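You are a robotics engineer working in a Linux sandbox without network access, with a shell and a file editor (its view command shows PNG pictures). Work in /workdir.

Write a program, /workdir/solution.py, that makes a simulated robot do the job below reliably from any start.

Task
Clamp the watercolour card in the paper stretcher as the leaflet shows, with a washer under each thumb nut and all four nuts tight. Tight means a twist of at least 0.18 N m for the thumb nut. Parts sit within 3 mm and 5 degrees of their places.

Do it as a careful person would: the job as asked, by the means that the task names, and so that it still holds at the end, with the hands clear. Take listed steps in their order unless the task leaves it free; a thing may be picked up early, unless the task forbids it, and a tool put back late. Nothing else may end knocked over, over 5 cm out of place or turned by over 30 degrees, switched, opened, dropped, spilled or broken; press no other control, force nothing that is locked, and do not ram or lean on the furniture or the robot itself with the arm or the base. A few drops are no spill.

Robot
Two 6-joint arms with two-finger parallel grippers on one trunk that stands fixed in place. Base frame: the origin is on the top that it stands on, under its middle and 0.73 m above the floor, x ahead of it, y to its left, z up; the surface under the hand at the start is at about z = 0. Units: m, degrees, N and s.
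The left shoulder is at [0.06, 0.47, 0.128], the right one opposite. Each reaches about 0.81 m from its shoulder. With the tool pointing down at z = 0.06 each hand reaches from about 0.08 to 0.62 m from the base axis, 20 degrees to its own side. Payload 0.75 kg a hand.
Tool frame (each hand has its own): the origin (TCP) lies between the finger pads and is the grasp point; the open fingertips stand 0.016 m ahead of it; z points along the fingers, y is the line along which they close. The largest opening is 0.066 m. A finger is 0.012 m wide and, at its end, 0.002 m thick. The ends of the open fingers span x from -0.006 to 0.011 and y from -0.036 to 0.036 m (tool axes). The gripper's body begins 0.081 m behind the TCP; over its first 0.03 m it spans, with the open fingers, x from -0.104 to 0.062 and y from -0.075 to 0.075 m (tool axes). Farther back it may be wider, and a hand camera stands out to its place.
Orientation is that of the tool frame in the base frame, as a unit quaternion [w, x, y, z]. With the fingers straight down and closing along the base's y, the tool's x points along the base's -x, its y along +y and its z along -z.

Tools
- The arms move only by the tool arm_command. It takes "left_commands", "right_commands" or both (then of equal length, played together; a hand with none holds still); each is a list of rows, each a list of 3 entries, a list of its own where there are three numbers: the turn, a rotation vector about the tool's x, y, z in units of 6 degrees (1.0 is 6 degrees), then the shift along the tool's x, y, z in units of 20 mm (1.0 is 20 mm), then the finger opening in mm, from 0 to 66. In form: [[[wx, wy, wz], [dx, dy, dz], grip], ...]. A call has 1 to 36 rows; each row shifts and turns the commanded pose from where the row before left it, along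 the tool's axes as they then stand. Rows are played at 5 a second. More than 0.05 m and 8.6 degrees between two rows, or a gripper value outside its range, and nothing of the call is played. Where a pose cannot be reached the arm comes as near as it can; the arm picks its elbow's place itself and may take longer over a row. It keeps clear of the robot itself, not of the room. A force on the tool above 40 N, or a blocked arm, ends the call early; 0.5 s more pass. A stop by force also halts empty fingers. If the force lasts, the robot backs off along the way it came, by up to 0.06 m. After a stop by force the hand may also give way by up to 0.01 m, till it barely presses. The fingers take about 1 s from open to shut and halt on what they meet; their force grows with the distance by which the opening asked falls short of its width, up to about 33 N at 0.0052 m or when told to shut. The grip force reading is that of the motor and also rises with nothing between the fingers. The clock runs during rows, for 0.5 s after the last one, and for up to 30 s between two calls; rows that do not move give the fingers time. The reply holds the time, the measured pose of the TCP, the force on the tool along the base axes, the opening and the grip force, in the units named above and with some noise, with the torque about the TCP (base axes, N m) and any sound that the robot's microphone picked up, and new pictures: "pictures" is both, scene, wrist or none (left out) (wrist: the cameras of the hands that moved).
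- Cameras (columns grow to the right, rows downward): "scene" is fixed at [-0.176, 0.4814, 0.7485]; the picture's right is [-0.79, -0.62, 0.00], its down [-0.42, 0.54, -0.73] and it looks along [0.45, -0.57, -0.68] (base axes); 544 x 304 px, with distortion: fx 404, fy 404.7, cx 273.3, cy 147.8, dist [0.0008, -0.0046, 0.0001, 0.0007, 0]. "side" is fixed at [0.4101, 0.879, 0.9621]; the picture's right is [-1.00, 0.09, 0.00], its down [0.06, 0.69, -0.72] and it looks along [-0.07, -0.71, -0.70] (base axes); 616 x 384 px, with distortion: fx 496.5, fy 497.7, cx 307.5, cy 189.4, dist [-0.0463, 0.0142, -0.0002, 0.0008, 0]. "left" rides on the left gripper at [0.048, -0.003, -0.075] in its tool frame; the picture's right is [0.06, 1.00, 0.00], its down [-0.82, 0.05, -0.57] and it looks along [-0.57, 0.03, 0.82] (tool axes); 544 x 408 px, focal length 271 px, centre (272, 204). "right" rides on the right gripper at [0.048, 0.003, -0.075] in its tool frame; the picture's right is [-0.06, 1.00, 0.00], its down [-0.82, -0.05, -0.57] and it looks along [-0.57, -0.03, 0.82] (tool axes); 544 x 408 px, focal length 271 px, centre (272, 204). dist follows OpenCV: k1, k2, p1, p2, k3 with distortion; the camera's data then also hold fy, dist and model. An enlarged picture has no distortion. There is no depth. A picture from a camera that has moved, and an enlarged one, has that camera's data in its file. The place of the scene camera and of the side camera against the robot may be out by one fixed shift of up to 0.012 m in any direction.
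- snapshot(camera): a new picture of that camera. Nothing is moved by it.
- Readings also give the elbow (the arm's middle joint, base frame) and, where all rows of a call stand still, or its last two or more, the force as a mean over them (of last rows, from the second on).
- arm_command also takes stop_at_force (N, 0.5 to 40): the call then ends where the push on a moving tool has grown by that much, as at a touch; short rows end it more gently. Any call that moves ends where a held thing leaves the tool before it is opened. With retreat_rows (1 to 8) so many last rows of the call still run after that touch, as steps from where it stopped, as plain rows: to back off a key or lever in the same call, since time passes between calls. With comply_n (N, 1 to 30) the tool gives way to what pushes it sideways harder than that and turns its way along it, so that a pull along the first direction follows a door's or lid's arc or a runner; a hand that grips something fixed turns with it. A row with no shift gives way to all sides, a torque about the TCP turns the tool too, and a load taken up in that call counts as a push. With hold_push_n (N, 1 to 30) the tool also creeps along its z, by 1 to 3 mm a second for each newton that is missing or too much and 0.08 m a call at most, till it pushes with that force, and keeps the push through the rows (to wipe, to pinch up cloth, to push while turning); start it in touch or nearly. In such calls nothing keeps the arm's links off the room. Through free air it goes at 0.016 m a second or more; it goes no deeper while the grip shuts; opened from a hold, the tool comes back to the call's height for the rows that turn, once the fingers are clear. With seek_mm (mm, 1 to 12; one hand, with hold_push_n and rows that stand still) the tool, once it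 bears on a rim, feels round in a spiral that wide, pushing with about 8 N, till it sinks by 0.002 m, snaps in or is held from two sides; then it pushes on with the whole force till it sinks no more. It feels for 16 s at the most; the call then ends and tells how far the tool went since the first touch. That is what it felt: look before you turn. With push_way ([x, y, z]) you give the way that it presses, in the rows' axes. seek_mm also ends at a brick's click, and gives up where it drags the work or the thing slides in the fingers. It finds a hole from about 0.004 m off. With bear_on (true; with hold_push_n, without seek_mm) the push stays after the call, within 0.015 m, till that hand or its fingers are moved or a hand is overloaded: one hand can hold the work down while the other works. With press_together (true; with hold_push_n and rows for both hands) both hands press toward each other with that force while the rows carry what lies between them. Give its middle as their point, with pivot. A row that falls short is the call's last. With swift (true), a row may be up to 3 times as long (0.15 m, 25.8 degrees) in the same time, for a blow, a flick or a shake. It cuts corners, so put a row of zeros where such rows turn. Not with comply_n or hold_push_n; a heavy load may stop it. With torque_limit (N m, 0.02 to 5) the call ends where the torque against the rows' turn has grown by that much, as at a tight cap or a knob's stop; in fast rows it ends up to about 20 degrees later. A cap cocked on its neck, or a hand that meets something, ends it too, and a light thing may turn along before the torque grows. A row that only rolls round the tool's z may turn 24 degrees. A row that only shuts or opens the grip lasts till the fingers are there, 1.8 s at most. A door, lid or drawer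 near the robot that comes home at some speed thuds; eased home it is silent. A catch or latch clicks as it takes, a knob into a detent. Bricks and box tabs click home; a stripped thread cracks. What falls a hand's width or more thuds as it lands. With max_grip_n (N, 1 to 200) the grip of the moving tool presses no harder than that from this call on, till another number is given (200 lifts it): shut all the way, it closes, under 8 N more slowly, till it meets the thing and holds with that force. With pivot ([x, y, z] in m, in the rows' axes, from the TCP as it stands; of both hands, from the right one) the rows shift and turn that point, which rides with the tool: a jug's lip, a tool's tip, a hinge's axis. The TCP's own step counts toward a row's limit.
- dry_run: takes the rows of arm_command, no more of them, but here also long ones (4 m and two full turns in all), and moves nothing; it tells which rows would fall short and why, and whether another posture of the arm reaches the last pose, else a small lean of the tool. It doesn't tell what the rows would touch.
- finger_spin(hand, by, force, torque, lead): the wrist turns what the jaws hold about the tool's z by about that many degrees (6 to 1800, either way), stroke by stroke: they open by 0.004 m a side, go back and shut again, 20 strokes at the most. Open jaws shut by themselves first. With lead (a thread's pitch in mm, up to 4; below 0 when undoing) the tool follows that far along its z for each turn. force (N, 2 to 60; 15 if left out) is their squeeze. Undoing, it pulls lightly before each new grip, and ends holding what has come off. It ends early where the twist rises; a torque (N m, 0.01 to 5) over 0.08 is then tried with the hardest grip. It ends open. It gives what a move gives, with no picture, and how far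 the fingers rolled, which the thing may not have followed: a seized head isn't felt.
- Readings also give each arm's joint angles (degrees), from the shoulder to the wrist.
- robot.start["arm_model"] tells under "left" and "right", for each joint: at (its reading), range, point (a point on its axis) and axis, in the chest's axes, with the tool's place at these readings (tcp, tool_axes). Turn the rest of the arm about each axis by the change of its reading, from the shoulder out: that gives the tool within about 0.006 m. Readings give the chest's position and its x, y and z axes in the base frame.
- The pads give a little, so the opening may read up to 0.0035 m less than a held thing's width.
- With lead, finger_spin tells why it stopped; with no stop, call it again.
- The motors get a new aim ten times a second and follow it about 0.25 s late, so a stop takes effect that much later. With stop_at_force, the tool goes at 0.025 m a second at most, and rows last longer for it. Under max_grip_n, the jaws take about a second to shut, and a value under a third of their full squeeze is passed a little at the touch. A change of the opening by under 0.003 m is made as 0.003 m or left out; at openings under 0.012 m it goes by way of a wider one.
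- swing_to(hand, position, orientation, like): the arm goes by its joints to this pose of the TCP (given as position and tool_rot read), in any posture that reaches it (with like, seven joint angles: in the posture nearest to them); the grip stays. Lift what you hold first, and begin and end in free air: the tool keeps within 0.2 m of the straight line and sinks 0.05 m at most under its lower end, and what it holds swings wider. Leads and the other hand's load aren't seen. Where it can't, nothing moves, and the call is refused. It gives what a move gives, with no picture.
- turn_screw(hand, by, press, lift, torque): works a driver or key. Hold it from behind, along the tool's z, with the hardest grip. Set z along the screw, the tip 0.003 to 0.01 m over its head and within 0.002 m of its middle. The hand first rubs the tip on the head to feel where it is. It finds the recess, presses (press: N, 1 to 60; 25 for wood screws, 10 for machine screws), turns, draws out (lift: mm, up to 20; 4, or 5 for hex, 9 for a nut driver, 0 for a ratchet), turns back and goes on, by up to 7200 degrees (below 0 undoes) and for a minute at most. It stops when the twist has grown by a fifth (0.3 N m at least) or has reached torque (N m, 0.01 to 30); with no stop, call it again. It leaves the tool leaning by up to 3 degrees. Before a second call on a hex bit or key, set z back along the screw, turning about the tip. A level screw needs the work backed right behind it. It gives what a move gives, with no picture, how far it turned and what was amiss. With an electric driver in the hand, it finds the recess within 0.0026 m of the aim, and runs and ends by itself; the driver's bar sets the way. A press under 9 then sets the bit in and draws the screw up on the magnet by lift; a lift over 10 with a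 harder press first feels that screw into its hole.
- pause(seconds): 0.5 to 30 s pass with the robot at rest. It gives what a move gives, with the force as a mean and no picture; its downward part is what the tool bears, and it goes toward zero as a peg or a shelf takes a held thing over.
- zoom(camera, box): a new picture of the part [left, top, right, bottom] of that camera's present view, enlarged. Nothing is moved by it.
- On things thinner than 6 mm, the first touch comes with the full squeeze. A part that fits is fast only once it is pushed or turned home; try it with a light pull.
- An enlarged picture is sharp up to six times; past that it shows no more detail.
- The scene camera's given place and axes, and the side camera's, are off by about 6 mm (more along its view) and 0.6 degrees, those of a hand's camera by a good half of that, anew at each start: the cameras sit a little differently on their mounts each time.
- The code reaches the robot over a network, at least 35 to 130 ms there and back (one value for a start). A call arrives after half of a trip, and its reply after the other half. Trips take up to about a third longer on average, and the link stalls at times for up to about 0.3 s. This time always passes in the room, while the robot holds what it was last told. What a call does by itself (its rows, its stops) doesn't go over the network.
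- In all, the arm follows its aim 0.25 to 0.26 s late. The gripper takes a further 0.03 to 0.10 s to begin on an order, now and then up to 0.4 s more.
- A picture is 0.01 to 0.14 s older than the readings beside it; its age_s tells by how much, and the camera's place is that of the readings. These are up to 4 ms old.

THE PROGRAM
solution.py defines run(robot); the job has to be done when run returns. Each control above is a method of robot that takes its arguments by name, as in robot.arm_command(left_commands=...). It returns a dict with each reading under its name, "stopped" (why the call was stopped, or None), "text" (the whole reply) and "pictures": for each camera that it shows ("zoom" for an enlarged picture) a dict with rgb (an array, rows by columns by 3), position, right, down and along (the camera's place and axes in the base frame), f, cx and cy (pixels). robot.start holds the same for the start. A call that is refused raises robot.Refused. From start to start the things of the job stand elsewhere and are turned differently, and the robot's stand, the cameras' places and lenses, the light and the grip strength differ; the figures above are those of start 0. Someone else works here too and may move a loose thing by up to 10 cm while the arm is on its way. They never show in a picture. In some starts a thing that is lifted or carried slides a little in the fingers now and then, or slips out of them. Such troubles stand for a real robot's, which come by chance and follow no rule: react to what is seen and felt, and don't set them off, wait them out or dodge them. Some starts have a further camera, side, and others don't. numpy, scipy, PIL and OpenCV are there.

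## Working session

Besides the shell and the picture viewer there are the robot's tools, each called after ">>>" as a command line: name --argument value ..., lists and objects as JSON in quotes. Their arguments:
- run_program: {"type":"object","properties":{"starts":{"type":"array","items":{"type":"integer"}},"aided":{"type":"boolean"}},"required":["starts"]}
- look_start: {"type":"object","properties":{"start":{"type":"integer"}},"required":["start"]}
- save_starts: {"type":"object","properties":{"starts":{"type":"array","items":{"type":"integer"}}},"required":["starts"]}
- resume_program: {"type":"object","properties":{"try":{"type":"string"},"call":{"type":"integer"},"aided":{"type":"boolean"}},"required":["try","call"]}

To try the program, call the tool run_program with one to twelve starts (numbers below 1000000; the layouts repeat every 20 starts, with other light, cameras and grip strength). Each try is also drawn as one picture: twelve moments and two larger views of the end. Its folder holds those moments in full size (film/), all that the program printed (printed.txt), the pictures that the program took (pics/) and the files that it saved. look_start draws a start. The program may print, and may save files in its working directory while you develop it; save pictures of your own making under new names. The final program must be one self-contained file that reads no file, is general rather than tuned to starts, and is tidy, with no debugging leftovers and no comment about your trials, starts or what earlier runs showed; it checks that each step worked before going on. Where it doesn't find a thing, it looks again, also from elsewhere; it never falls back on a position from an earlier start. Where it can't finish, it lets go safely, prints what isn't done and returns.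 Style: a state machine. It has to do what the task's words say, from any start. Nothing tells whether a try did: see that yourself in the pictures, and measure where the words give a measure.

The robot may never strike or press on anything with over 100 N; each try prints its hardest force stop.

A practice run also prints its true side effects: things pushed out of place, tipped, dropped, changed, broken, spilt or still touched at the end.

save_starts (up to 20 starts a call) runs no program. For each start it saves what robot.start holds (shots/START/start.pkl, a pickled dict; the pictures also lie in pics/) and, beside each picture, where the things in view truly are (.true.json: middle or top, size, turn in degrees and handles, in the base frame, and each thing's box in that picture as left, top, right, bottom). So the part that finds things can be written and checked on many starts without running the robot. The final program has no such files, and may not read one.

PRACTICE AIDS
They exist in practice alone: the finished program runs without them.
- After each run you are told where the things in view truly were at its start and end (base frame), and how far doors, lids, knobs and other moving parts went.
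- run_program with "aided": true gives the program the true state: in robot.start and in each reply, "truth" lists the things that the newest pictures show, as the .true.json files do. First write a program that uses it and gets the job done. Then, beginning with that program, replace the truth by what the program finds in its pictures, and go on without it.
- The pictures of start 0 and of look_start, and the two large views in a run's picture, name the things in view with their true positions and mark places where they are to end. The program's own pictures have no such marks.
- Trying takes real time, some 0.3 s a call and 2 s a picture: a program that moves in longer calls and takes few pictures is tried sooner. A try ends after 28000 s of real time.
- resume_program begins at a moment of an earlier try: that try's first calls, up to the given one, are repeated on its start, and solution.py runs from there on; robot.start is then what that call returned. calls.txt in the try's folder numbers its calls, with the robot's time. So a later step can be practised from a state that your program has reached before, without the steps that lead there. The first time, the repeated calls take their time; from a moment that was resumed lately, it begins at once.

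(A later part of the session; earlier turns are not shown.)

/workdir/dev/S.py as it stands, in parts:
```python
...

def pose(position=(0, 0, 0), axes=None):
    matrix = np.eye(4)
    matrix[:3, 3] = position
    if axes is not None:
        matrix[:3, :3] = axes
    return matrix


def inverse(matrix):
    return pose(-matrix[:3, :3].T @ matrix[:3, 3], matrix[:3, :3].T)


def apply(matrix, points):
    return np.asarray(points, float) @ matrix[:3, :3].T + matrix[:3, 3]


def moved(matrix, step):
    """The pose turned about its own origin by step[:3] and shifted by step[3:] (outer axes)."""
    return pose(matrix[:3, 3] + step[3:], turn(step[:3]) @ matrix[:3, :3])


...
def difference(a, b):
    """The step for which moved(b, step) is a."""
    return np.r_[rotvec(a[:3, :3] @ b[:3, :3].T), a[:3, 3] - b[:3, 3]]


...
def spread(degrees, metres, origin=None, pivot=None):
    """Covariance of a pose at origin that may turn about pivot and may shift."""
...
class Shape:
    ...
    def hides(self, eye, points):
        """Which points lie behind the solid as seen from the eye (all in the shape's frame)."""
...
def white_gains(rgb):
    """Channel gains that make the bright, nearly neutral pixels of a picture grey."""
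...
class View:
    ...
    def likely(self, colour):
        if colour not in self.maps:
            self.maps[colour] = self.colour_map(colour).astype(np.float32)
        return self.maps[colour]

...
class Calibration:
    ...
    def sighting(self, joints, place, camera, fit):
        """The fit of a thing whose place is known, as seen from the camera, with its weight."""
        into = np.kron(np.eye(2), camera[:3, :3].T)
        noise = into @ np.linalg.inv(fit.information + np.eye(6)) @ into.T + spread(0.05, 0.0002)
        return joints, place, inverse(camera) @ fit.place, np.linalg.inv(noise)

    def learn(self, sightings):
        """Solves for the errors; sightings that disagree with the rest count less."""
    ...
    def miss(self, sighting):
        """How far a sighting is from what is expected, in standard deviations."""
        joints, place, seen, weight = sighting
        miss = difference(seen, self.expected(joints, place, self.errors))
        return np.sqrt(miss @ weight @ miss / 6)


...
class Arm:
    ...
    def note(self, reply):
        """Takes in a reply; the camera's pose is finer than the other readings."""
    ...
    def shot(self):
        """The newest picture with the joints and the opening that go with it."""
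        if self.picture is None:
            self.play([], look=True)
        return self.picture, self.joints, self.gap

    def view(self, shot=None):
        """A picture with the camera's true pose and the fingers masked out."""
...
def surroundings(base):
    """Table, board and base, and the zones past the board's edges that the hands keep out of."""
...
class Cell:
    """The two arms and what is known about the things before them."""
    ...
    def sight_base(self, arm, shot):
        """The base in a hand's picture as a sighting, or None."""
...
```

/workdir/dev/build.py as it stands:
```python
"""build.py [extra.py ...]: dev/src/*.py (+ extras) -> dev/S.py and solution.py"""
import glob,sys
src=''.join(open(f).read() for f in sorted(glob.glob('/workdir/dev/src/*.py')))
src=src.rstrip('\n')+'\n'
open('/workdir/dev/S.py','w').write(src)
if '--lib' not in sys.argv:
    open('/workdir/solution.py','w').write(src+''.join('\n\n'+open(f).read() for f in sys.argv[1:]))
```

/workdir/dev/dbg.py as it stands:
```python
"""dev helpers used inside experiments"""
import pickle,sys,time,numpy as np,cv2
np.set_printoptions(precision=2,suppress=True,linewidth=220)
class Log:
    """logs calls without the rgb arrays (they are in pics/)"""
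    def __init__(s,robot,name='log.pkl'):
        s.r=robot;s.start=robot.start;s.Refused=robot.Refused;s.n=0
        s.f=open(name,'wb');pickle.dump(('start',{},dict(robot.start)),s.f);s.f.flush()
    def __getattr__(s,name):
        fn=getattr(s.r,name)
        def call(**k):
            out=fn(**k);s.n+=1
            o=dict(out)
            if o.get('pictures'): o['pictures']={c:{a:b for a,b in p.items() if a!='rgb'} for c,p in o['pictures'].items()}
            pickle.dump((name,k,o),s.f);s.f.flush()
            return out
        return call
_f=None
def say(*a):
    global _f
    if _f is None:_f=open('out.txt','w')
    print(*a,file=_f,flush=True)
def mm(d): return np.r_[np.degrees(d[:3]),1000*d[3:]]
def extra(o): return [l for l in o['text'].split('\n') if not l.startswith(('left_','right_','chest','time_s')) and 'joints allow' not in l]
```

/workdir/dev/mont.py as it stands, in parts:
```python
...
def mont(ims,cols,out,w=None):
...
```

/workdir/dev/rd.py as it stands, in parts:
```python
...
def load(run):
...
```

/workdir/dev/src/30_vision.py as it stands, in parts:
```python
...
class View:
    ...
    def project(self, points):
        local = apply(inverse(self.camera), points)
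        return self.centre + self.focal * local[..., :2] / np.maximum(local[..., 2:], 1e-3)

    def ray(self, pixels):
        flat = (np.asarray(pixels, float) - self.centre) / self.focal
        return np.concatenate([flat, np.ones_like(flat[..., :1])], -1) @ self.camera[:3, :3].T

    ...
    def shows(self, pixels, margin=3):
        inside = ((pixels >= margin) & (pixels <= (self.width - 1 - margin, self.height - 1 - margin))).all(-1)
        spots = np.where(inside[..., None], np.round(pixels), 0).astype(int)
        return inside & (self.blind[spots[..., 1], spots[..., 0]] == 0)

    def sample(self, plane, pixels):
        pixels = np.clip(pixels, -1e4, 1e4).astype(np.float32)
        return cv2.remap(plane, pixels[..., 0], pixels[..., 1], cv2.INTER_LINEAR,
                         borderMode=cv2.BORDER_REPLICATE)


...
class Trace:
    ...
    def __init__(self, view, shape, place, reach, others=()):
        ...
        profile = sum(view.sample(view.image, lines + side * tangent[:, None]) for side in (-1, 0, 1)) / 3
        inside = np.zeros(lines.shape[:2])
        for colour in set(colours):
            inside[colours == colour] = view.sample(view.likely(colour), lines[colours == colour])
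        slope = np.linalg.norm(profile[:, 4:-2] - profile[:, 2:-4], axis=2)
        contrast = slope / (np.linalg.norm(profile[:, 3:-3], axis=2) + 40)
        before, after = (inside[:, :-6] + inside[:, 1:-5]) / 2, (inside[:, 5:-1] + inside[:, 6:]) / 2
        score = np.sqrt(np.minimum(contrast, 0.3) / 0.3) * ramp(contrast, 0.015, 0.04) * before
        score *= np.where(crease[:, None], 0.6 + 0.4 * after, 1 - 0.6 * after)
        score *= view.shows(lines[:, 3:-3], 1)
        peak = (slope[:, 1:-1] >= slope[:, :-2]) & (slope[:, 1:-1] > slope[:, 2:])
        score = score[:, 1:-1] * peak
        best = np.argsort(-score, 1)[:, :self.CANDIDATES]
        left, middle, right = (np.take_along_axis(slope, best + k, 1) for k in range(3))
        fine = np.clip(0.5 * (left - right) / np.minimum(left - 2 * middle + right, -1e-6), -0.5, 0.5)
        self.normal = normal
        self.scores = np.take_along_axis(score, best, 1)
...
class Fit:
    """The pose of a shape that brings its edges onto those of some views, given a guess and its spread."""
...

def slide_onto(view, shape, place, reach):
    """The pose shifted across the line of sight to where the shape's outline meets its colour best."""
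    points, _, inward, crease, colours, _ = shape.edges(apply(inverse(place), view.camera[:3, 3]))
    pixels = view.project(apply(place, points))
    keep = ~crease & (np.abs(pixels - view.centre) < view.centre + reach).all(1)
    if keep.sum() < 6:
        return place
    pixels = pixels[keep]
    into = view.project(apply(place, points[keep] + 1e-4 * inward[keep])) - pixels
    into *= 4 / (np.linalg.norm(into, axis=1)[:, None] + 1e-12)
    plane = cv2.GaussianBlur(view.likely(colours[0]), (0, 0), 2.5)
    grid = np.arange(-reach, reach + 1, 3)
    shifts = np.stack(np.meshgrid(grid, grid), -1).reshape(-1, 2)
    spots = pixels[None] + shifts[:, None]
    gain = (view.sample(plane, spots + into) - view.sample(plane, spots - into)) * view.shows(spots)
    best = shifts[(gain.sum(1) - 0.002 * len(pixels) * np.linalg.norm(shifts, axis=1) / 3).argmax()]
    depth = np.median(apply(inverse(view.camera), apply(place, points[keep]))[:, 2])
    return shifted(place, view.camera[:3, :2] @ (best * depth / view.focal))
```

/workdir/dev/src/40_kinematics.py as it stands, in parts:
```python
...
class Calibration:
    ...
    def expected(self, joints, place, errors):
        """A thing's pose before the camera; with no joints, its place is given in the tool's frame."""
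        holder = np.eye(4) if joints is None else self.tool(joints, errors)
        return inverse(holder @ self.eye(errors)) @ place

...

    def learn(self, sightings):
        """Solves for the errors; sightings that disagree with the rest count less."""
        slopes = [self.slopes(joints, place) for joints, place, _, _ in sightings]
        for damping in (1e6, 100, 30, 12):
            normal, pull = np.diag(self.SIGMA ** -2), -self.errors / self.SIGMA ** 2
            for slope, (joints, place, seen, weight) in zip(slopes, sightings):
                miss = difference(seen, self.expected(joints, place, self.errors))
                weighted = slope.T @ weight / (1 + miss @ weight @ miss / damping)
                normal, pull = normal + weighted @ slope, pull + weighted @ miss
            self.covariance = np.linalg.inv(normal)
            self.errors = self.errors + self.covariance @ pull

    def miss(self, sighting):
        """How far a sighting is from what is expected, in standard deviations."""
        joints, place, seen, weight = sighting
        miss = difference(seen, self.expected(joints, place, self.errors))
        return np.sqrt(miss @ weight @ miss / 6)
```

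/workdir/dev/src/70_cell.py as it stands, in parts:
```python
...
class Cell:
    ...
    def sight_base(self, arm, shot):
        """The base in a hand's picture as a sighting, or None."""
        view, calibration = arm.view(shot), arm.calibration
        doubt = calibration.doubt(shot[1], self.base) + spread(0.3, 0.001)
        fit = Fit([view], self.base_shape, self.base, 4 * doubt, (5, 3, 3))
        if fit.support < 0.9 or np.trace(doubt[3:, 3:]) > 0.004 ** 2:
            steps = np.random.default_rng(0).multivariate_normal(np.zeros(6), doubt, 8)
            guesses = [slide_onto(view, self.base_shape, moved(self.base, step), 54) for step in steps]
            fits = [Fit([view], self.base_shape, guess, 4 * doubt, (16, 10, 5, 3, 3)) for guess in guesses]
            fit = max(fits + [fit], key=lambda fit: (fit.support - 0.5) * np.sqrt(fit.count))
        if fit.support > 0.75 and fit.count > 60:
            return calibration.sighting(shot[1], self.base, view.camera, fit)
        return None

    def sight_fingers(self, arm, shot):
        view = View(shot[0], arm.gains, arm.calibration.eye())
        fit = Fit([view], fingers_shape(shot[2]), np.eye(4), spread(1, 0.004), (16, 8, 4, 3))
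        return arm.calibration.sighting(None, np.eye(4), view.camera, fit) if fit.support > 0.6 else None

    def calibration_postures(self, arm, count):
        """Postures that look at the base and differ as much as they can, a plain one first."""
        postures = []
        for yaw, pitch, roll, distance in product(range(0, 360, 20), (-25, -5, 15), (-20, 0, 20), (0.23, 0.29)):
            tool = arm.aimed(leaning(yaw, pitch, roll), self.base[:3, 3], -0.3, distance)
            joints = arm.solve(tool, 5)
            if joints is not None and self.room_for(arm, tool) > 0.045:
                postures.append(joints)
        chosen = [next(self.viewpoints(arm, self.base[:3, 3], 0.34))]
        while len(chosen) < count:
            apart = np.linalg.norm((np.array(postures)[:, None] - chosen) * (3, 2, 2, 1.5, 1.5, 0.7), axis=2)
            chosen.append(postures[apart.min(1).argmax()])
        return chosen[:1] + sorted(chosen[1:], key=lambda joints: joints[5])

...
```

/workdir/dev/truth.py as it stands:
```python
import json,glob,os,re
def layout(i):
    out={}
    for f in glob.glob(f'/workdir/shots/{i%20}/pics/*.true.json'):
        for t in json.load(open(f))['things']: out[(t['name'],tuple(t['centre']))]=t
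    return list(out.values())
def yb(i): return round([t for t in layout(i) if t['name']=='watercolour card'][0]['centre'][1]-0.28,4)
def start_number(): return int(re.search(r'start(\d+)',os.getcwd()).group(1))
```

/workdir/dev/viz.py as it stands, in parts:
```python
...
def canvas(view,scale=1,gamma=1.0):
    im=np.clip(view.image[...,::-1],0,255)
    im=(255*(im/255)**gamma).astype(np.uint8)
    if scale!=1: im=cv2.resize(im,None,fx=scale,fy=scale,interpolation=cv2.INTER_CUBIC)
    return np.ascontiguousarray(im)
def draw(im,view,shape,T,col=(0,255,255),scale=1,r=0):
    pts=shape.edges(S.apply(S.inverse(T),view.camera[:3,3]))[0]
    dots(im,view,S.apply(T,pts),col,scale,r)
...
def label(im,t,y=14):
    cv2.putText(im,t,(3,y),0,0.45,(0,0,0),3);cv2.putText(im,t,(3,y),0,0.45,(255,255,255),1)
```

```bash
cd /workdir; cat > dev/off.py <<'EOF'
"""offline helpers: rebuild shots from a run folder"""
import sys,pickle,time,glob; sys.path.insert(0,'/workdir/dev')
from S import *; import S; from rd import load; from viz import *; from mont import mont; from dbg import mm; import truth
np.set_printoptions(precision=2,suppress=True,linewidth=220)
class Fake:
    def __init__(s,start): s.start=start
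def with_rgb(run,i,o):
    d=glob.glob(f'/workdir/runs/{run}*')[0]
    for c,p in (o.get('pictures') or {}).items():
        if 'rgb' not in p: p['rgb']=cv2.imread(f'{d}/pics/{i:03d}_{c}.png')[...,::-1].copy()
    return o
def shot_of(arm,run,L,i):
    arm.note(with_rgb(run,i,L[i][2]));return arm.shot()
def cell_from(d):
    cell=Cell(Fake(d['start']));cell.base=d['base'];cell.fixed=surroundings(cell.base)
    for a in cell.arms:a.calibration.errors=d['cal'][a.name]
    return cell
def save(ims,cols,w=None): mont(ims,cols,'/workdir/dev/m.png',w)
EOF
cat > dev/t_cal.py <<'EOF'
from off import *
run=sys.argv[1];L=load(run);d=pickle.load(open(f'/workdir/runs/{run}/data.pkl','rb'))
cell=Cell(Fake(L[0][2]));cell.base=d['base'];a=cell.left
idx=[i for i,(n,k,o) in enumerate(L) if i and 'left' in (o.get('pictures') or {})][:10]
ims=[];S_=[]
for i in idx:
    s=shot_of(a,run,L,i);v=a.view(s);g=cell.sight_base(a,s)
    im=canvas(v);draw(im,v,cell.base_shape,cell.base,(255,0,0),r=1)
    if g is not None:
        P=v.camera@g[2];draw(im,v,cell.base_shape,P,r=1);S_.append(g);a.calibration.learn(S_);print(i,mm(difference(P,cell.base)),np.array([a.calibration.miss(x) for x in S_]))
    else: print(i,None)
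    ims.append(im)
save(ims[:6],3)
EOF
cd dev; python3 t_cal.py 012_start1
```

```text
[ WARN:0@0.192] global loadsave.cpp:275 findDecoder imread_('/workdir/runs/012_start15/pics/005_left.png'): can't open/read file: check file path/integrity
Traceback (most recent call last):
  File "/workdir/dev/t_cal.py", line 7, in <module>
    s=shot_of(a,run,L,i);v=a.view(s);g=cell.sight_base(a,s)
  File "/workdir/dev/off.py", line 13, in shot_of
    arm.note(with_rgb(run,i,L[i][2]));return arm.shot()
             ~~~~~~~~^^^^^^^^^^^^^^^
  File "/workdir/dev/off.py", line 10, in with_rgb
    if 'rgb' not in p: p['rgb']=cv2.imread(f'{d}/pics/{i:03d}_{c}.png')[...,::-1].copy()
                                ~~~~~~~~~~~~~~~~~~~~~~~~~~~~~~~~~~~~~~~^^^^^^^^^^
TypeError: 'NoneType' object is not subscriptable
```

View /workdir/dev/m.png

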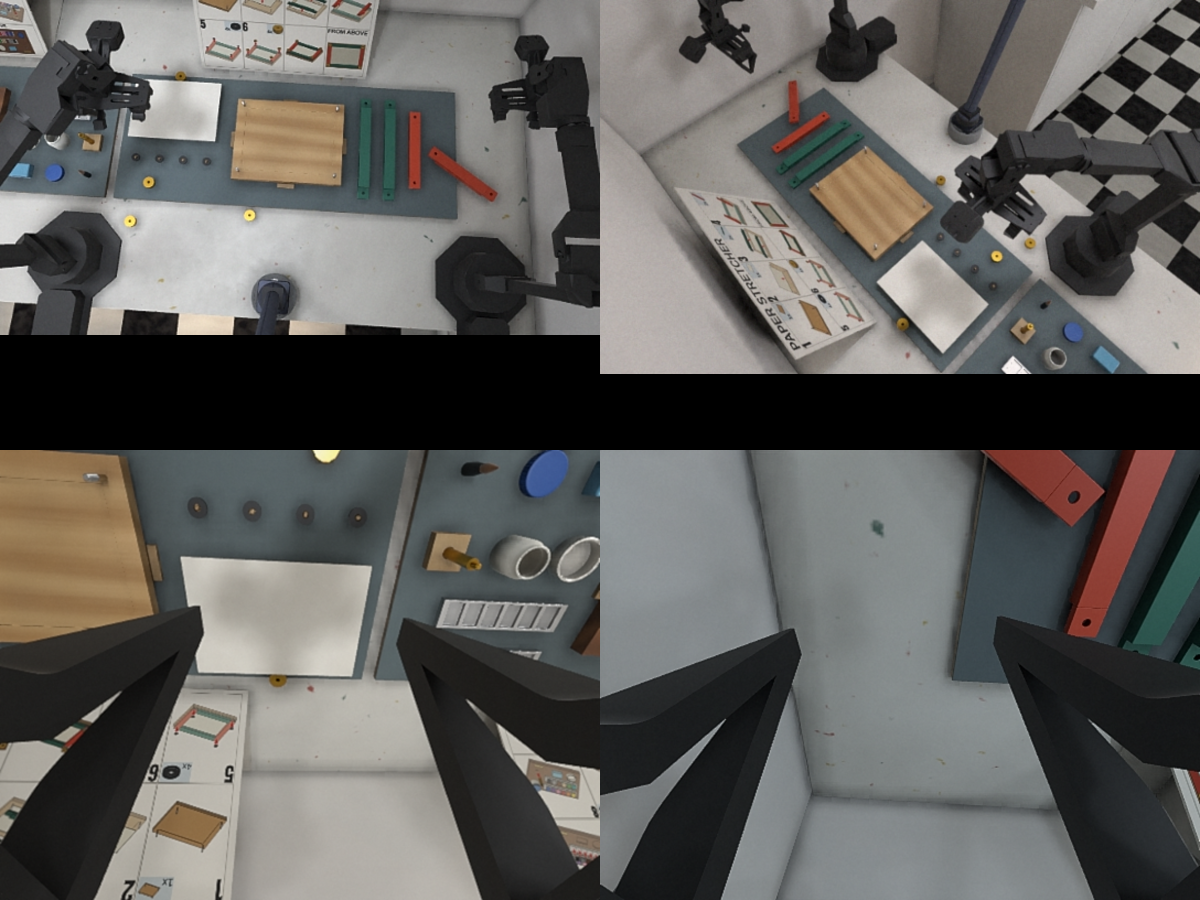

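```bash
cd /workdir/dev; cat > rd.py <<'EOF'
import pickle,os,glob
def folder(run):
    p=f'/workdir/runs/{run}'
    return p if os.path.isdir(p) else sorted(glob.glob(p+'*'))[0]
def load(run):
    out=[]
    with open(folder(run)+'/log.pkl','rb') as f:
        while True:
            try: out.append(pickle.load(f))
            except (EOFError,pickle.UnpicklingError): break
    return out
def extra(o):
    return [l for l in o['text'].split('\n') if not (l.startswith(('left_','right_','chest','time_s')))]
EOF
sed -i "s#d=glob.glob(f'/workdir/runs/{run}\*')\[0\]#d=folder(run)#; s#from rd import load#from rd import load,folder#" off.py; python3 t_cal.py 012_start1
```

```text
[ WARN:0@0.172] global loadsave.cpp:275 findDecoder imread_('/workdir/runs/012_start1/pics/005_left.png'): can't open/read file: check file path/integrity
Traceback (most recent call last):
  File "/workdir/dev/t_cal.py", line 7, in <module>
    s=shot_of(a,run,L,i);v=a.view(s);g=cell.sight_base(a,s)
  File "/workdir/dev/off.py", line 13, in shot_of
    arm.note(with_rgb(run,i,L[i][2]));return arm.shot()
             ~~~~~~~~^^^^^^^^^^^^^^^
  File "/workdir/dev/off.py", line 10, in with_rgb
    if 'rgb' not in p: p['rgb']=cv2.imread(f'{d}/pics/{i:03d}_{c}.png')[...,::-1].copy()
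                                ~~~~~~~~~~~~~~~~~~~~~~~~~~~~~~~~~~~~~~~^^^^^^^^^^
TypeError: 'NoneType' object is not subscriptable
```

```bash
cd /workdir; ls runs/012_start1/pics | head -30 | tr '\n' ' '; ls runs/012_start1/pics | wc -l; head -12 runs/012_start1/calls.txt | cut -c1-150; ls -la runs/012_start1
```

```text
000_left.json 000_left.png 000_right.json 000_right.png 000_scene.json 000_scene.png 000_side.json 000_side.png 006_left.json 006_left.png 008_left.json 008_left.png 009_left.json 009_left.png 011_left.json 011_left.png 012_left.json 012_left.png 014_left.json 014_left.png 015_left.json 015_left.png 017_left.json 017_left.png 018_left.json 018_left.png 020_left.json 020_left.png 021_left.json 021_left.png 96
1 1.9 s swing_to
2 5.8 s arm_command
3 6.6 s swing_to
4 9.2 s arm_command
5 14.2 s arm_command
6 17.0 s arm_command
7 21.4 s arm_command
8 25.2 s arm_command
9 27.7 s arm_command
10 31.0 s arm_command
11 34.0 s arm_command
12 37.6 s arm_command
total 28640
drwxr-xr-x  4 agent agent     4096 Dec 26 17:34 .
drwxr-xr-x 21 agent agent     4096 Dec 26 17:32 ..
-rw-r--r--  1 agent agent     1127 Jan  1  1970 calls.txt
-rw-r--r--  1 agent agent 25199888 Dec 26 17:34 data.pkl
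drwxr-xr-x  2 agent agent     4096 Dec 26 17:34 film
-rw-r--r--  1 agent agent  1326423 Jan  1  1970 film.png
-rw-r--r--  1 agent agent  2716349 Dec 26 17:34 log.pkl
-rw-r--r--  1 agent agent      569 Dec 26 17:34 out.txt
drwxr-xr-x  2 agent agent     4096 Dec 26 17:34 pics
-rw-r--r--  1 agent agent        0 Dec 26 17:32 printed.txt
-rw-r--r--  1 agent agent    49840 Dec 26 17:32 solution.py
```

```bash
cd /workdir/dev; python3 - <<'EOF'
s=open('dbg.py').read()
s=s.replace("{c:{a:b for a,b in p.items() if a!='rgb'} for c,p in o['pictures'].items()}","{c:{**{a:b for a,b in p.items() if a!='rgb'},'png':cv2.imencode('.png',np.asarray(p['rgb']),[cv2.IMWRITE_PNG_COMPRESSION,1])[1]} for c,p in o['pictures'].items()}")
open('dbg.py','w').write(s)
s=open('off.py').read()
s=s.replace("        if 'rgb' not in p: p","        if 'png' in p: p['rgb']=cv2.imdecode(p['png'],1)\n        if 'rgb' not in p: p")
open('off.py','w').write(s)
EOF
sed -i 's/^idx=.*/idx=[6,8,9,11,12,14]/' t_cal.py; python3 t_cal.py 012_start1
```

```text
6 None
8 [ -2.72 -16.69  -6.37  17.49  57.37  21.62] [0.68]
9 None
11 None
12 None
14 [  0.47   0.82   1.1  -13.7    2.89   7.19] [0.96 0.57]
```

View /workdir/dev/m.png

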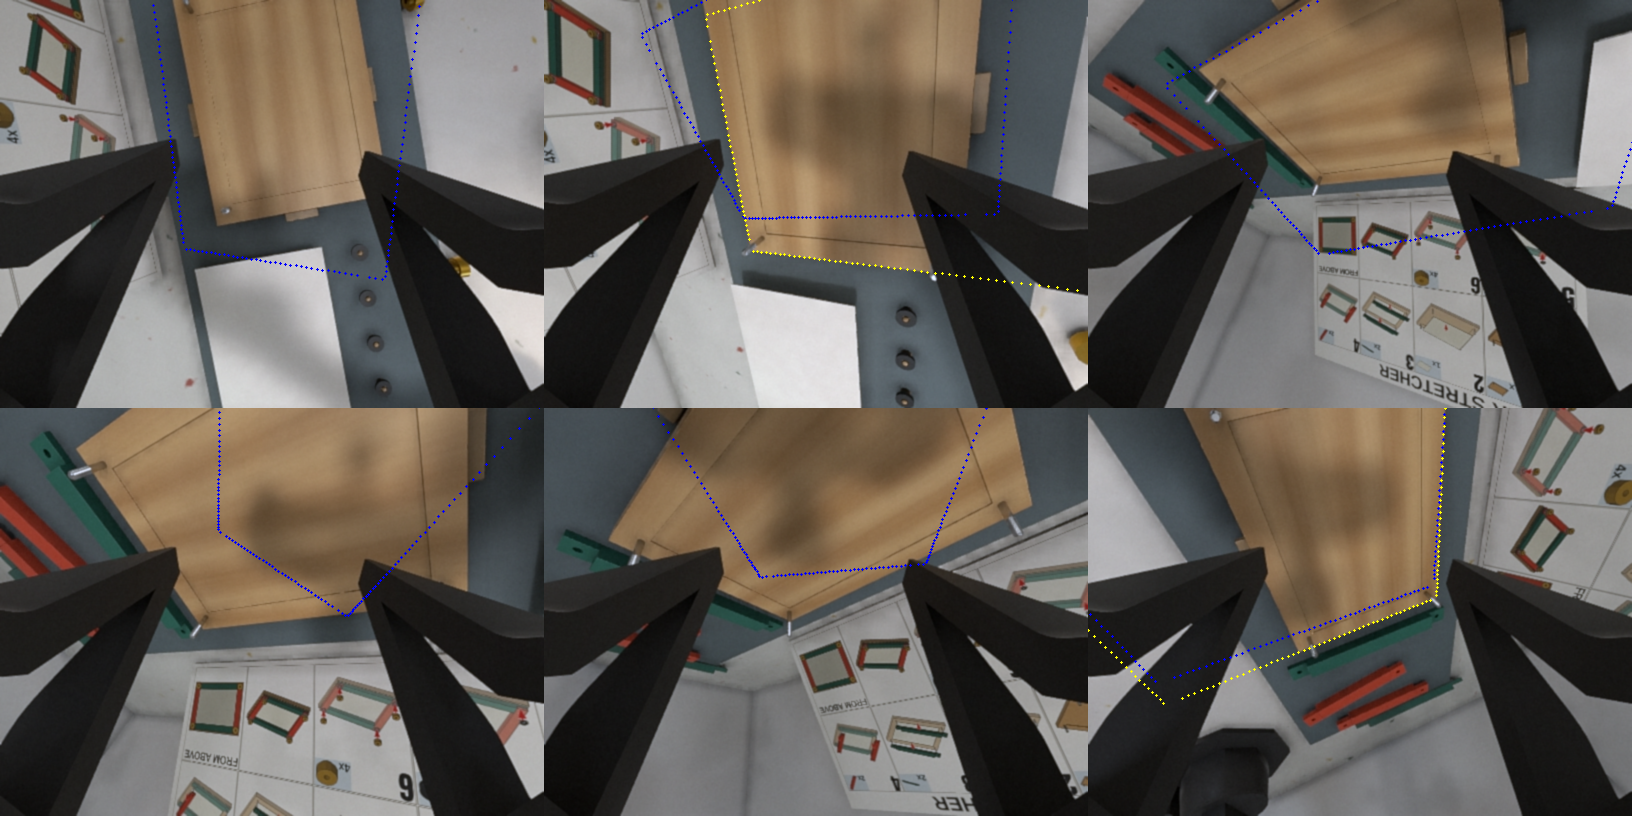

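```bash
cd /workdir/dev; cat > t_cal.py <<'EOF'
from off import *
import json
run=sys.argv[1];L=load(run);d=pickle.load(open(f'/workdir/runs/{run}/data.pkl','rb'))
cell=Cell(Fake(L[0][2]));cell.base=d['base'];a=cell.left
ims=[];S_=[]
for f in sorted(glob.glob(folder(run)+'/pics/*_left.json'))[1:11]:
    j=json.load(open(f))
    i=min((i for i,(n,k,o) in enumerate(L) if 'left' in (o.get('pictures') or {})),key=lambda i:np.linalg.norm(np.subtract(L[i][2]['pictures']['left']['position'],j['position'])))
    L[i][2]['pictures']['left']['rgb']=cv2.imread(f[:-4]+'png')[...,::-1].copy()
    s=shot_of(a,run,L,i);v=a.view(s);g=cell.sight_base(a,s)
    im=canvas(v);draw(im,v,cell.base_shape,cell.base,(255,0,0),r=1)
    if g is not None:
        P=v.camera@g[2];draw(im,v,cell.base_shape,P,r=1);S_.append(g);a.calibration.learn(S_);print(f[-13:],i,mm(difference(P,cell.base)),np.array([a.calibration.miss(x) for x in S_]))
    else: print(i,None)
    ims.append(im)
save(ims[:6],3)
EOF
python3 t_cal.py 012_start1
```

```text
006_left.json 5 [ -2.16   2.25   3.47 -12.62  -6.74  17.29] [0.05]
008_left.json 6 [  2.66   4.62   2.33  22.86  10.68 -24.96] [1.15 0.71]
7 None
8 None
9 None
014_left.json 10 [ -3.7   -3.25  -3.36 -44.08 -24.19  14.96] [ 0.74 15.3  18.09]
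015_left.json 11 [  1.09  -2.81  -0.46  -4.1   13.88 -11.56] [ 1.07 34.51  3.29  0.37]
017_left.json 12 [-0.05 -0.29 -0.1  -0.53  0.98  1.26] [ 0.31 37.43  0.35  0.39  0.16]
018_left.json 13 [-0.09  0.04  0.03  0.16 -0.03  0.05] [ 0.34 37.4   0.31  0.43  0.13  0.24]
020_left.json 14 [ 0.17 -0.13  0.05 -0.05 -0.27 -0.2 ] [ 0.27 37.58  0.26  0.45  0.18  0.29  0.37]
```

View /workdir/dev/m.png

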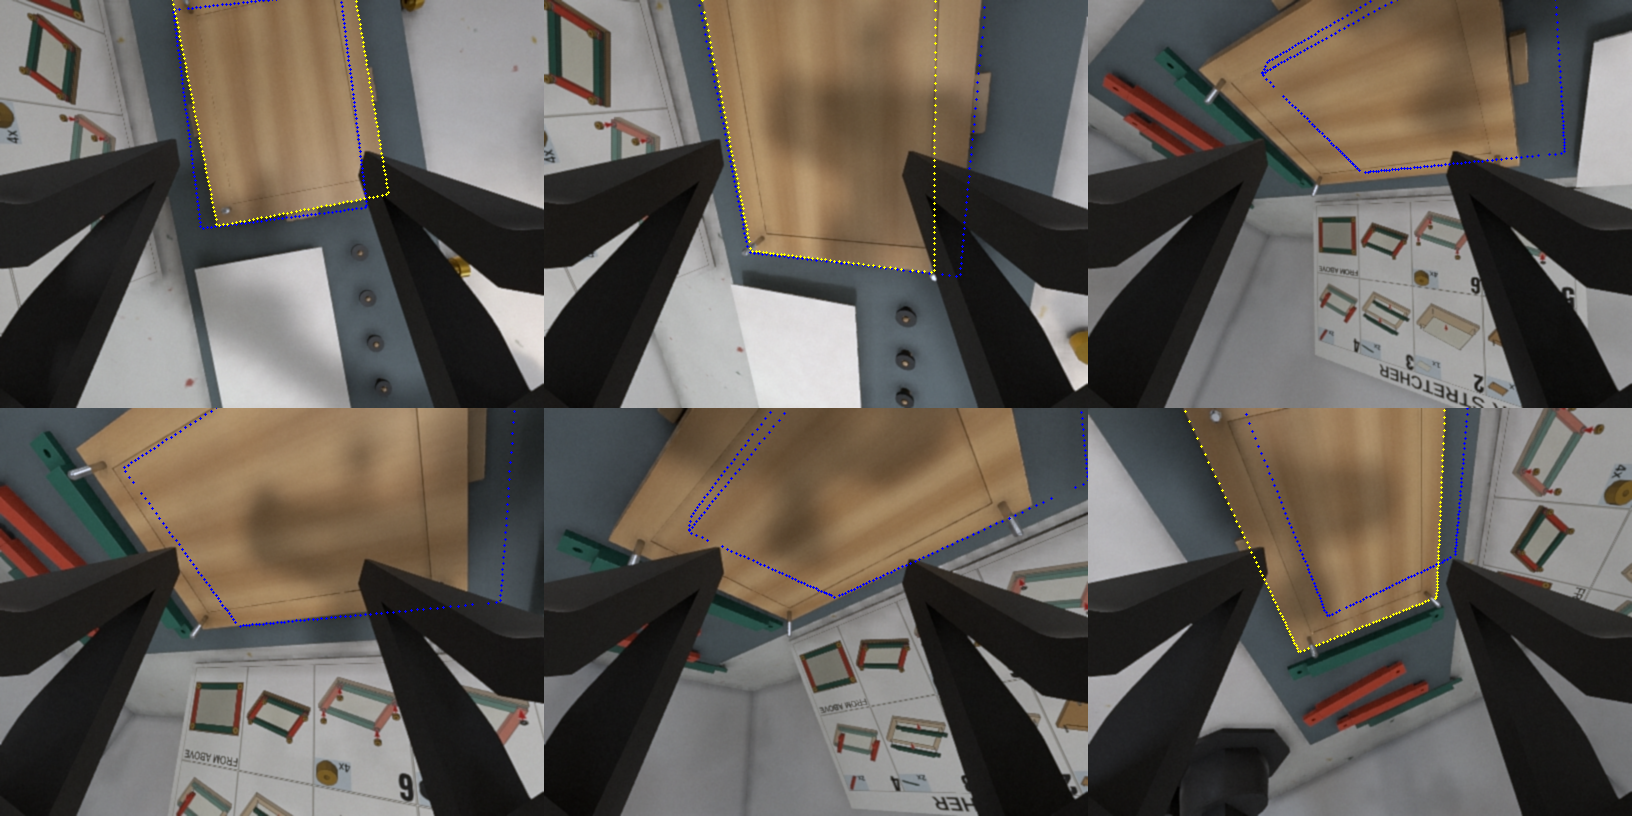

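```bash
cd /workdir; cat > dev/ed.py <<'EOF'
def sub(path, old, new):
    path='/workdir/dev/src/'+path if not path.startswith('/') else path
    s=open(path).read()
    assert s.count(old)==1,(path,old,s.count(old))
    open(path,'w').write(s.replace(old,new))
def cut(path, start, end, new):
    """replace from start marker up to (not including) end marker (None = end of file)"""
    path='/workdir/dev/src/'+path if not path.startswith('/') else path
    s=open(path).read()
    assert s.count(start)==1,(path,start,s.count(start))
    i=s.index(start);j=len(s) if end is None else s.index(end,i+1)
    open(path,'w').write(s[:i]+new+s[j:])
EOF
cd dev; python3 - <<'EOF'
from ed import *
sub('30_vision.py','1 - 0.6 * after','1 - 0.85 * after')
cut('40_kinematics.py','    def learn(','    def miss(','''    def learn(self, sightings):
        """Solves for the errors. Sightings that disagree count less; the newest is believed at first."""
        slopes = [self.slopes(joints, place) for joints, place, _, _ in sightings]
        for believed in (len(sightings) - 1, None, None, None):
            normal, pull = np.diag(self.SIGMA ** -2), -self.errors / self.SIGMA ** 2
            for index, (slope, (joints, place, seen, weight)) in enumerate(zip(slopes, sightings)):
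                miss = difference(seen, self.expected(joints, place, self.errors))
                weighted = slope.T @ weight / (1 if index == believed else 1 + miss @ weight @ miss / 12)
                normal, pull = normal + weighted @ slope, pull + weighted @ miss
            self.covariance = np.linalg.inv(normal)
            self.errors = self.errors + self.covariance @ pull

''')
sub('70_cell.py','(0.23, 0.29)','(0.24, 0.31)')
EOF
python3 build.py x4.py; python3 t_cal.py 012_start1
```

```text
006_left.json 5 [ -2.14   1.84   3.47 -12.82  -6.75  17.54] [0.08]
008_left.json 6 [  2.69   4.77   2.39  23.2   11.   -25.63] [1.47 0.83]
7 None
8 None
9 None
014_left.json 10 [ -3.6   -3.35  -3.37 -42.55 -22.3   14.72] [ 0.72 22.1  12.17]
015_left.json 11 [ 0.72 -1.85 -0.23 -1.16 10.56 -8.24] [ 0.3  37.83  0.18  0.23]
017_left.json 12 [-0.12 -0.07  0.08  0.37 -0.41  0.64] [ 0.34 37.65  0.24  0.31  0.19]
018_left.json 13 [-0.1   0.06  0.04  0.18 -0.03  0.04] [ 0.39 37.55  0.26  0.36  0.13  0.27]
020_left.json 14 [ 0.15 -0.11  0.05 -0.01 -0.3  -0.18] [ 0.33 37.7   0.25  0.39  0.18  0.33  0.36]
```

```bash
cd /workdir/dev; cat > t.py <<'EOF'
from off import *
import json
run='012_start1';L=load(run);d=pickle.load(open(f'/workdir/runs/{run}/data.pkl','rb'))
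cell=Cell(Fake(L[0][2]));cell.base=d['base'];a=cell.left
print(a.gains,cell.right.gains)
ims=[]
for f,i in (('006',5),('008',6),('009',7)):
    L[i][2]['pictures']['left']['rgb']=cv2.imread(folder(run)+f'/pics/{f}_left.png')[...,::-1].copy()
    v=a.view(shot_of(a,run,L,i));ims+=[canvas(v),cv2.cvtColor((255*v.likely('wood')).astype(np.uint8),8)]
    print(white_gains(L[i][2]['pictures']['left']['rgb']),v.image[120,330],v.image[120,410],v.image[30,330])
save(ims,2,400)
EOF
python3 t.py
```

```text
[0.94 1.   1.12] [0.98 1.   1.1 ]
[0.94 1.   1.12] [152.17 123.88  93.95] [77.33 87.14 93.4 ] [151.6  124.72  92.18]
[0.94 1.   1.12] [103.29  82.93  58.35] [108.18  87.22  64.26] [125.02 102.86  76.41]
[0.94 1.   1.12] [136.78 109.57  79.46] [156.4  126.41  89.18] [112.54  87.78  60.75]
```

View /workdir/dev/m.png

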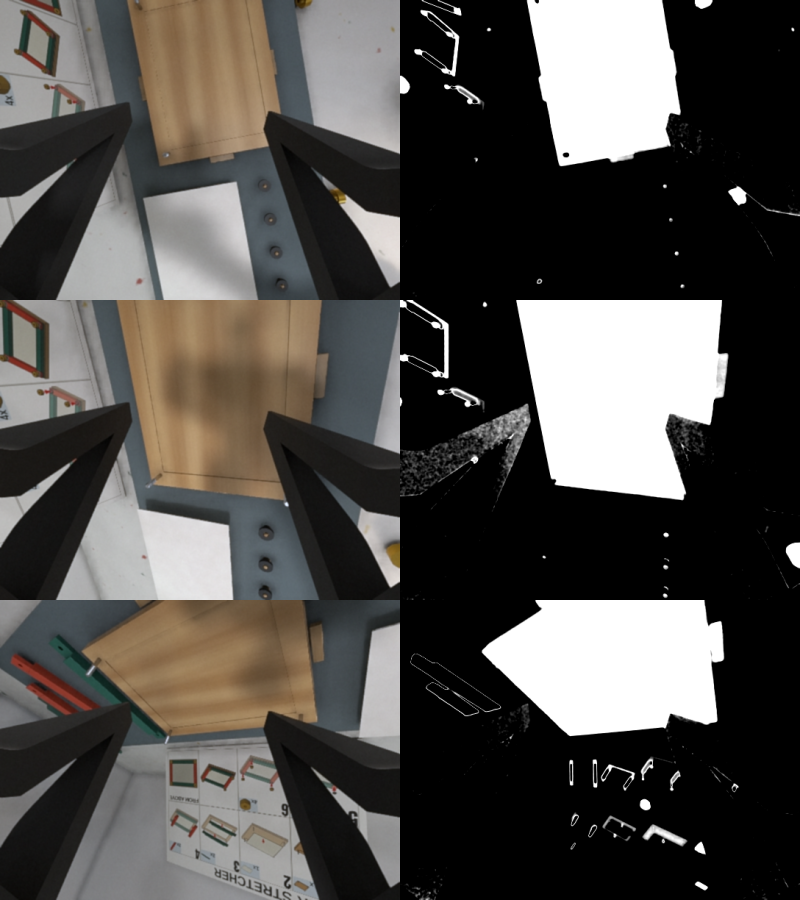

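```bash
cd /workdir/dev; python3 - <<'EOF'
from ed import *
sub('30_vision.py','def slide_onto','''def overlap(view, shape, place, others=()):
    """How well the shape's silhouette and the patch of its colour cover each other, from 0 to 1."""
    pixels = view.project(apply(place, shape.points))
    margin = 0.15 * np.ptp(pixels, axis=0).min() + 3
    low = np.maximum(pixels.min(0) - margin, 0)
    high = np.minimum(pixels.max(0) + margin, (view.width, view.height))
    if (high - low).min() < 4:
        return 0.0
    step = max(1.0, np.sqrt(np.prod(high - low) / 2500))
    grid = np.stack(np.meshgrid(*(np.arange(a, b, step) for a, b in zip(low, high))), -1).reshape(-1, 2)
    grid = grid[view.shows(grid)]
    if len(grid) < 10:
        return 0.0
    eye, rays = view.camera[:3, 3], view.ray(grid)
    back = inverse(place)
    inside = shape.hides(apply(back, eye), apply(back, eye + 2 * rays))
    counted = np.ones(len(grid), bool)
    for other, other_place in others:
        back = inverse(other_place)
        counted &= ~other.hides(apply(back, eye), apply(back, eye + 2 * rays))
    colour = view.sample(view.likely(shape.colours[0]), grid[None])[0]
    return float(np.minimum(inside, colour)[counted].sum() / (np.maximum(inside, colour)[counted].sum() + 1))


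def slide_onto''')
cut('70_cell.py','        fit = Fit([view], self.base_shape, self.base, 4 * doubt, (5, 3, 3))','    def sight_fingers','''
        def rating(fit):
            return fit.support * overlap(view, self.base_shape, fit.place) ** 2 * (fit.count > 60)

        fit = Fit([view], self.base_shape, self.base, 4 * doubt, (5, 3, 3))
        for step in np.random.default_rng(0).multivariate_normal(np.zeros(6), doubt + spread(1, 0.003), 10):
            if rating(fit) > 0.85:
                break
            guess = slide_onto(view, self.base_shape, moved(self.base, step), 54)
            other = Fit([view], self.base_shape, guess, 4 * doubt + spread(2, 0.006), (24, 16, 10, 5, 3, 3))
            fit = max(fit, other, key=rating)
        print(round(fit.support,2),round(rating(fit),2),end=' ')
        return calibration.sighting(shot[1], self.base, view.camera, fit) if rating(fit) > 0.7 else None

''')
EOF
python3 build.py --lib; python3 t_cal.py 012_start1;  python3 t_cal.py 012_start11;  python3 t_cal.py 012_start16
```

```text
0.86 0.81 006_left.json 5 [ -2.21   5.08   3.45 -11.18  -6.51  16.21] [0.22]
0.92 0.87 008_left.json 6 [-0.05 -0.06 -0.21 -1.07 -0.44 -1.27] [0.23 0.06]
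0.96 0.87 009_left.json 7 [-0.25 -0.13 -0.15 -3.47 -0.74  0.05] [0.45 0.28 0.18]
0.95 0.89 011_left.json 8 [ 0.43  0.04  0.07  0.73 -0.94  0.2 ] [0.53 0.34 0.3  0.35]
0.98 0.92 012_left.json 9 [ 0.21  0.01  0.09 -0.04 -0.52  0.05] [0.56 0.36 0.48 0.21 0.5 ]
0.98 0.94 014_left.json 10 [ 0.2  -0.09  0.12 -0.51 -0.05 -0.03] [0.46 0.5  0.64 0.24 0.42 0.33]
0.97 0.89 015_left.json 11 [-0.09  0.05  0.06  0.06 -0.31  0.26] [0.4  0.49 0.63 0.4  0.44 0.39 0.2 ]
0.92 0.85 017_left.json 12 [-0.05 -0.04  0.11  0.05 -0.16  0.22] [0.37 0.54 0.72 0.39 0.43 0.33 0.11 0.36]
0.93 0.82 018_left.json 13 [-0.2   0.09  0.06  0.23  0.03  0.07] [0.34 0.55 0.84 0.42 0.47 0.3  0.16 0.35 0.52]
0.98 0.95 020_left.json 14 [ 0.14  0.01  0.06  0.17 -0.45  0.22] [0.36 0.48 0.91 0.48 0.53 0.31 0.18 0.34 0.54 0.39]
0.9 0.83 006_left.json 5 [ 2.76 -1.48  3.02 15.14  5.8  -8.  ] [0.09]
0.92 0.86 008_left.json 6 [-1.03 -0.48 -0.72 -3.99 -2.81  3.71] [0.1  0.11]
0.96 0.85 009_left.json 7 [-0.07  0.52 -0.27 -4.42  2.6  -0.28] [0.33 0.38 0.82]
0.91 0.82 011_left.json 8 [ 0.42  0.06  0.01 -0.04 -1.31  0.73] [0.3  0.53 1.05 0.68]
0.99 0.89 012_left.json 9 [ 0.44 -0.25  0.14 -0.49 -0.73  0.12] [0.35 0.72 1.26 0.38 0.88]
0.94 0.87 014_left.json 10 [ 0.26  0.12  0.2   0.06 -0.21  0.52] [0.37 0.7  1.6  0.36 0.75 0.5 ]
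0.95 0.84 015_left.json 11 [ 0.33 -0.05  0.12  0.42 -1.14  0.08] [0.37 0.6  2.19 0.34 0.67 0.32 0.63]
0.94 0.88 017_left.json 12 [-0.09 -0.07 -0.07 -0.39 -0.   -0.47] [0.28 0.55 2.53 0.33 0.58 0.4  0.6  0.43]
0.96 0.88 018_left.json 13 [ 0.06 -0.04 -0.08  0.16  0.58 -0.43] [0.14 0.56 2.74 0.3  0.7  0.58 0.6  0.32 0.59]
1.0 0.94 020_left.json 14 [ 0.05  0.08 -0.02  0.18 -0.32 -0.05] [0.04 0.43 3.03 0.27 0.7  0.57 0.54 0.32 0.63 0.32]
0.95 0.88 007_left.json 5 [ 2.53 -1.56 -0.64  8.43 38.57 -8.23] [0.02]
0.97 0.87 008_left.json 6 [-0.58 -1.31 -0.43 -2.32 -0.23 -0.08] [0.49 0.55]
0.94 0.85 010_left.json 7 [ 0.17  0.55  0.21  1.57 -4.69  2.34] [0.64 1.17 0.34]
0.97 0.91 011_left.json 8 [ 0.16 -0.08  0.06 -0.22 -0.71  0.05] [0.6  1.21 0.32 0.32]
0.94 0.89 013_left.json 9 [ 0.26  0.04  0.02  0.21 -0.55  0.46] [0.61 1.25 0.3  0.29 0.37]
0.95 0.87 014_left.json 10 [ 0.16 -0.04  0.12 -0.19 -0.05 -0.23] [0.66 1.38 0.31 0.3  0.36 0.37]
0.95 0.82 015_left.json 11 [-0.15 -0.41  0.02 -0.35  0.45 -0.59] [0.6  1.44 0.34 0.25 0.39 0.42 0.6 ]
0.95 0.83 017_left.json 12 [ 0.22 -0.15  0.19 -0.54 -0.86  0.3 ] [0.64 1.8  0.36 0.29 0.37 0.36 0.48 0.6 ]
0.95 0.82 018_left.json 13 [ 0.07 -0.2   0.1  -0.19  0.45  0.03] [0.64 1.81 0.34 0.33 0.41 0.4  0.4  0.62 0.43]
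1.0 0.94 020_left.json 14 [-0.24  0.07 -0.03 -0.    0.82 -0.53] [0.42 2.41 0.28 0.4  0.31 0.48 0.26 0.48 0.39 0.44]
```

```bash
cd /workdir/dev; python3 - <<'EOF'
from ed import *
sub('70_cell.py',"        print(round(fit.support,2),round(rating(fit),2),end=' ')\n","")
sub('70_cell.py',"rating(fit) > 0.85","rating(fit) > 0.8")
EOF
python3 build.py x4.py; cat > t.py <<'EOF'
from off import *
ims=[]
for run in ('012_start11','012_start15','012_start16','012_start1'):
    d=pickle.load(open(folder(run)+'/data.pkl','rb'));cell=cell_from(d)
    for tag,h,s,t in d['data']:
        if tag!='thumb nut':continue
        v=getattr(cell,h).view(s);u=v.project(apply(d['W'],t['centre'])).round().astype(int)
        im=canvas(v);m=cv2.cvtColor((255*v.likely('brass')).astype(np.uint8),8)
        c=[cv2.resize(cv2.getRectSubPix(x,(90,90),tuple(map(float,u))),(180,180),interpolation=cv2.INTER_CUBIC) for x in (im,m)]
        label(c[0],f"{run[9:]} t{t['tilt']} z{t['centre'][2]}");ims.append(np.vstack([c[0],cv2.resize(c[1],(180,180))[::2]]))
save(ims,8)
EOF
python3 t.py
```

```text
(no output)
```

View /workdir/dev/m.png

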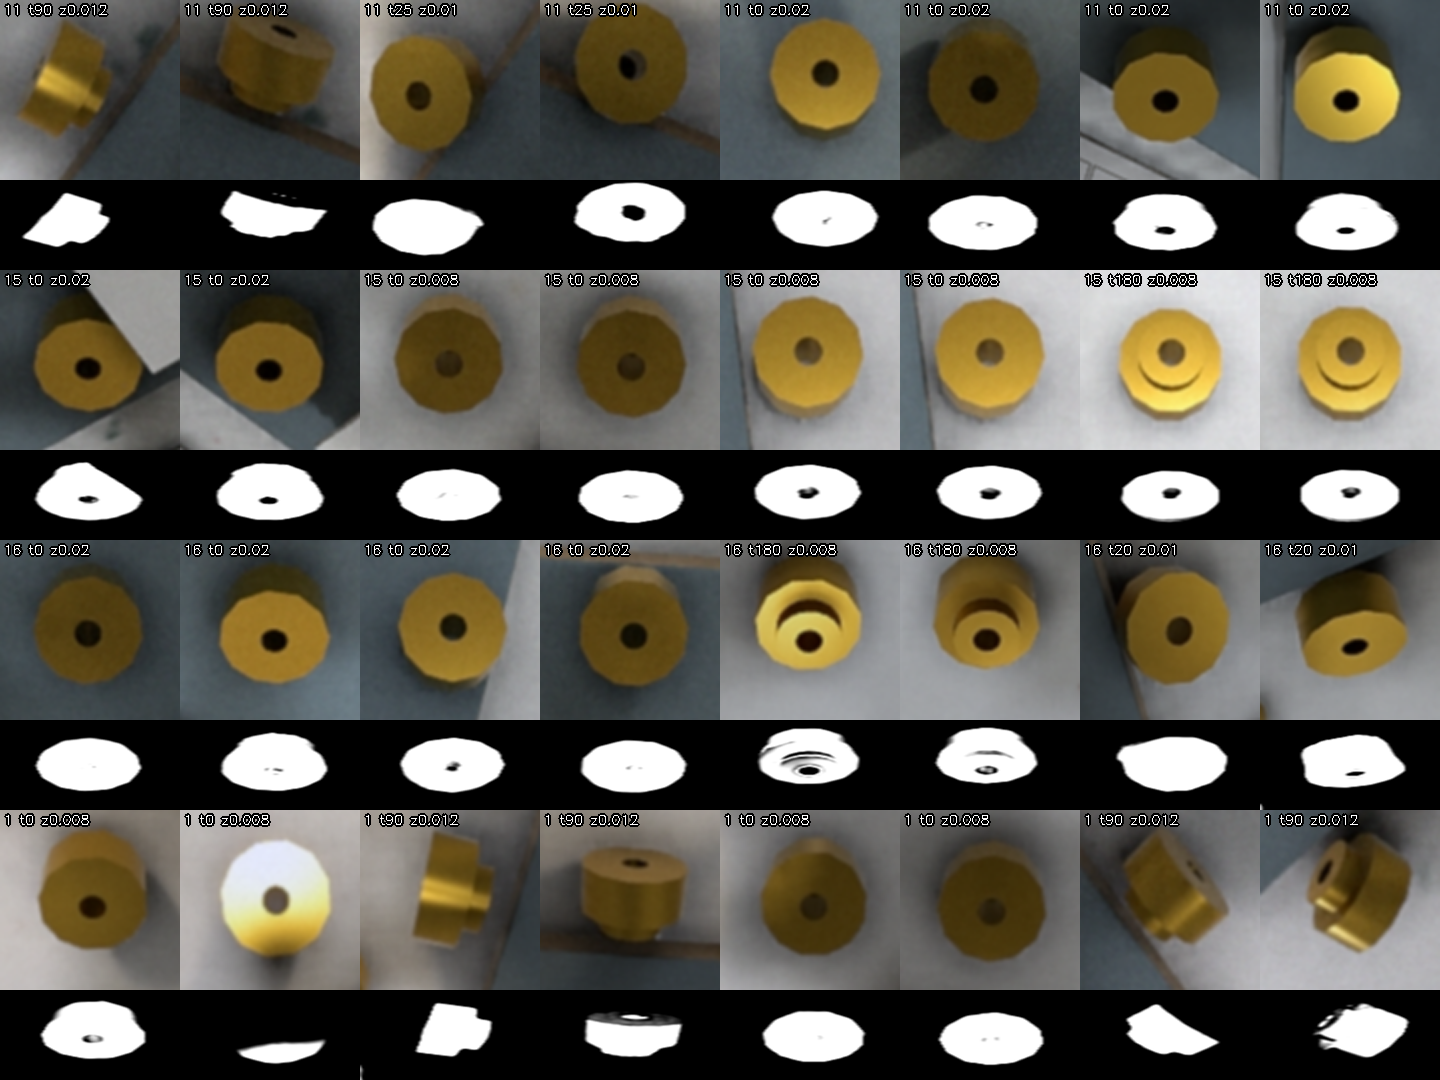

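```bash
cd /workdir/dev; cat > t.py <<'EOF'
from off import *
ims=[]
def maps(v):
    m=np.zeros(v.image.shape,np.float32)
    for c,col in (('green',(0,255,0)),('red',(0,0,255)),('brass',(0,255,255)),('dark',(255,0,255)),('white',(90,90,90)),('board',(120,60,0))):
        m+=v.likely(c)[...,None]*np.array(col,np.float32)
    m[v.blind>0]=0
    return np.clip(m,0,255).astype(np.uint8)
for run in ('012_start11','012_start15','012_start16','012_start1'):
    d=pickle.load(open(folder(run)+'/data.pkl','rb'));cell=cell_from(d)
    for tag,h,s,t in d['data']:
        if tag not in('washer','watercolour card'):continue
        v=getattr(cell,h).view(s);ims+=[canvas(v),maps(v)]
save(ims,4,400)
EOF
python3 t.py
```

```text
(no output)
```

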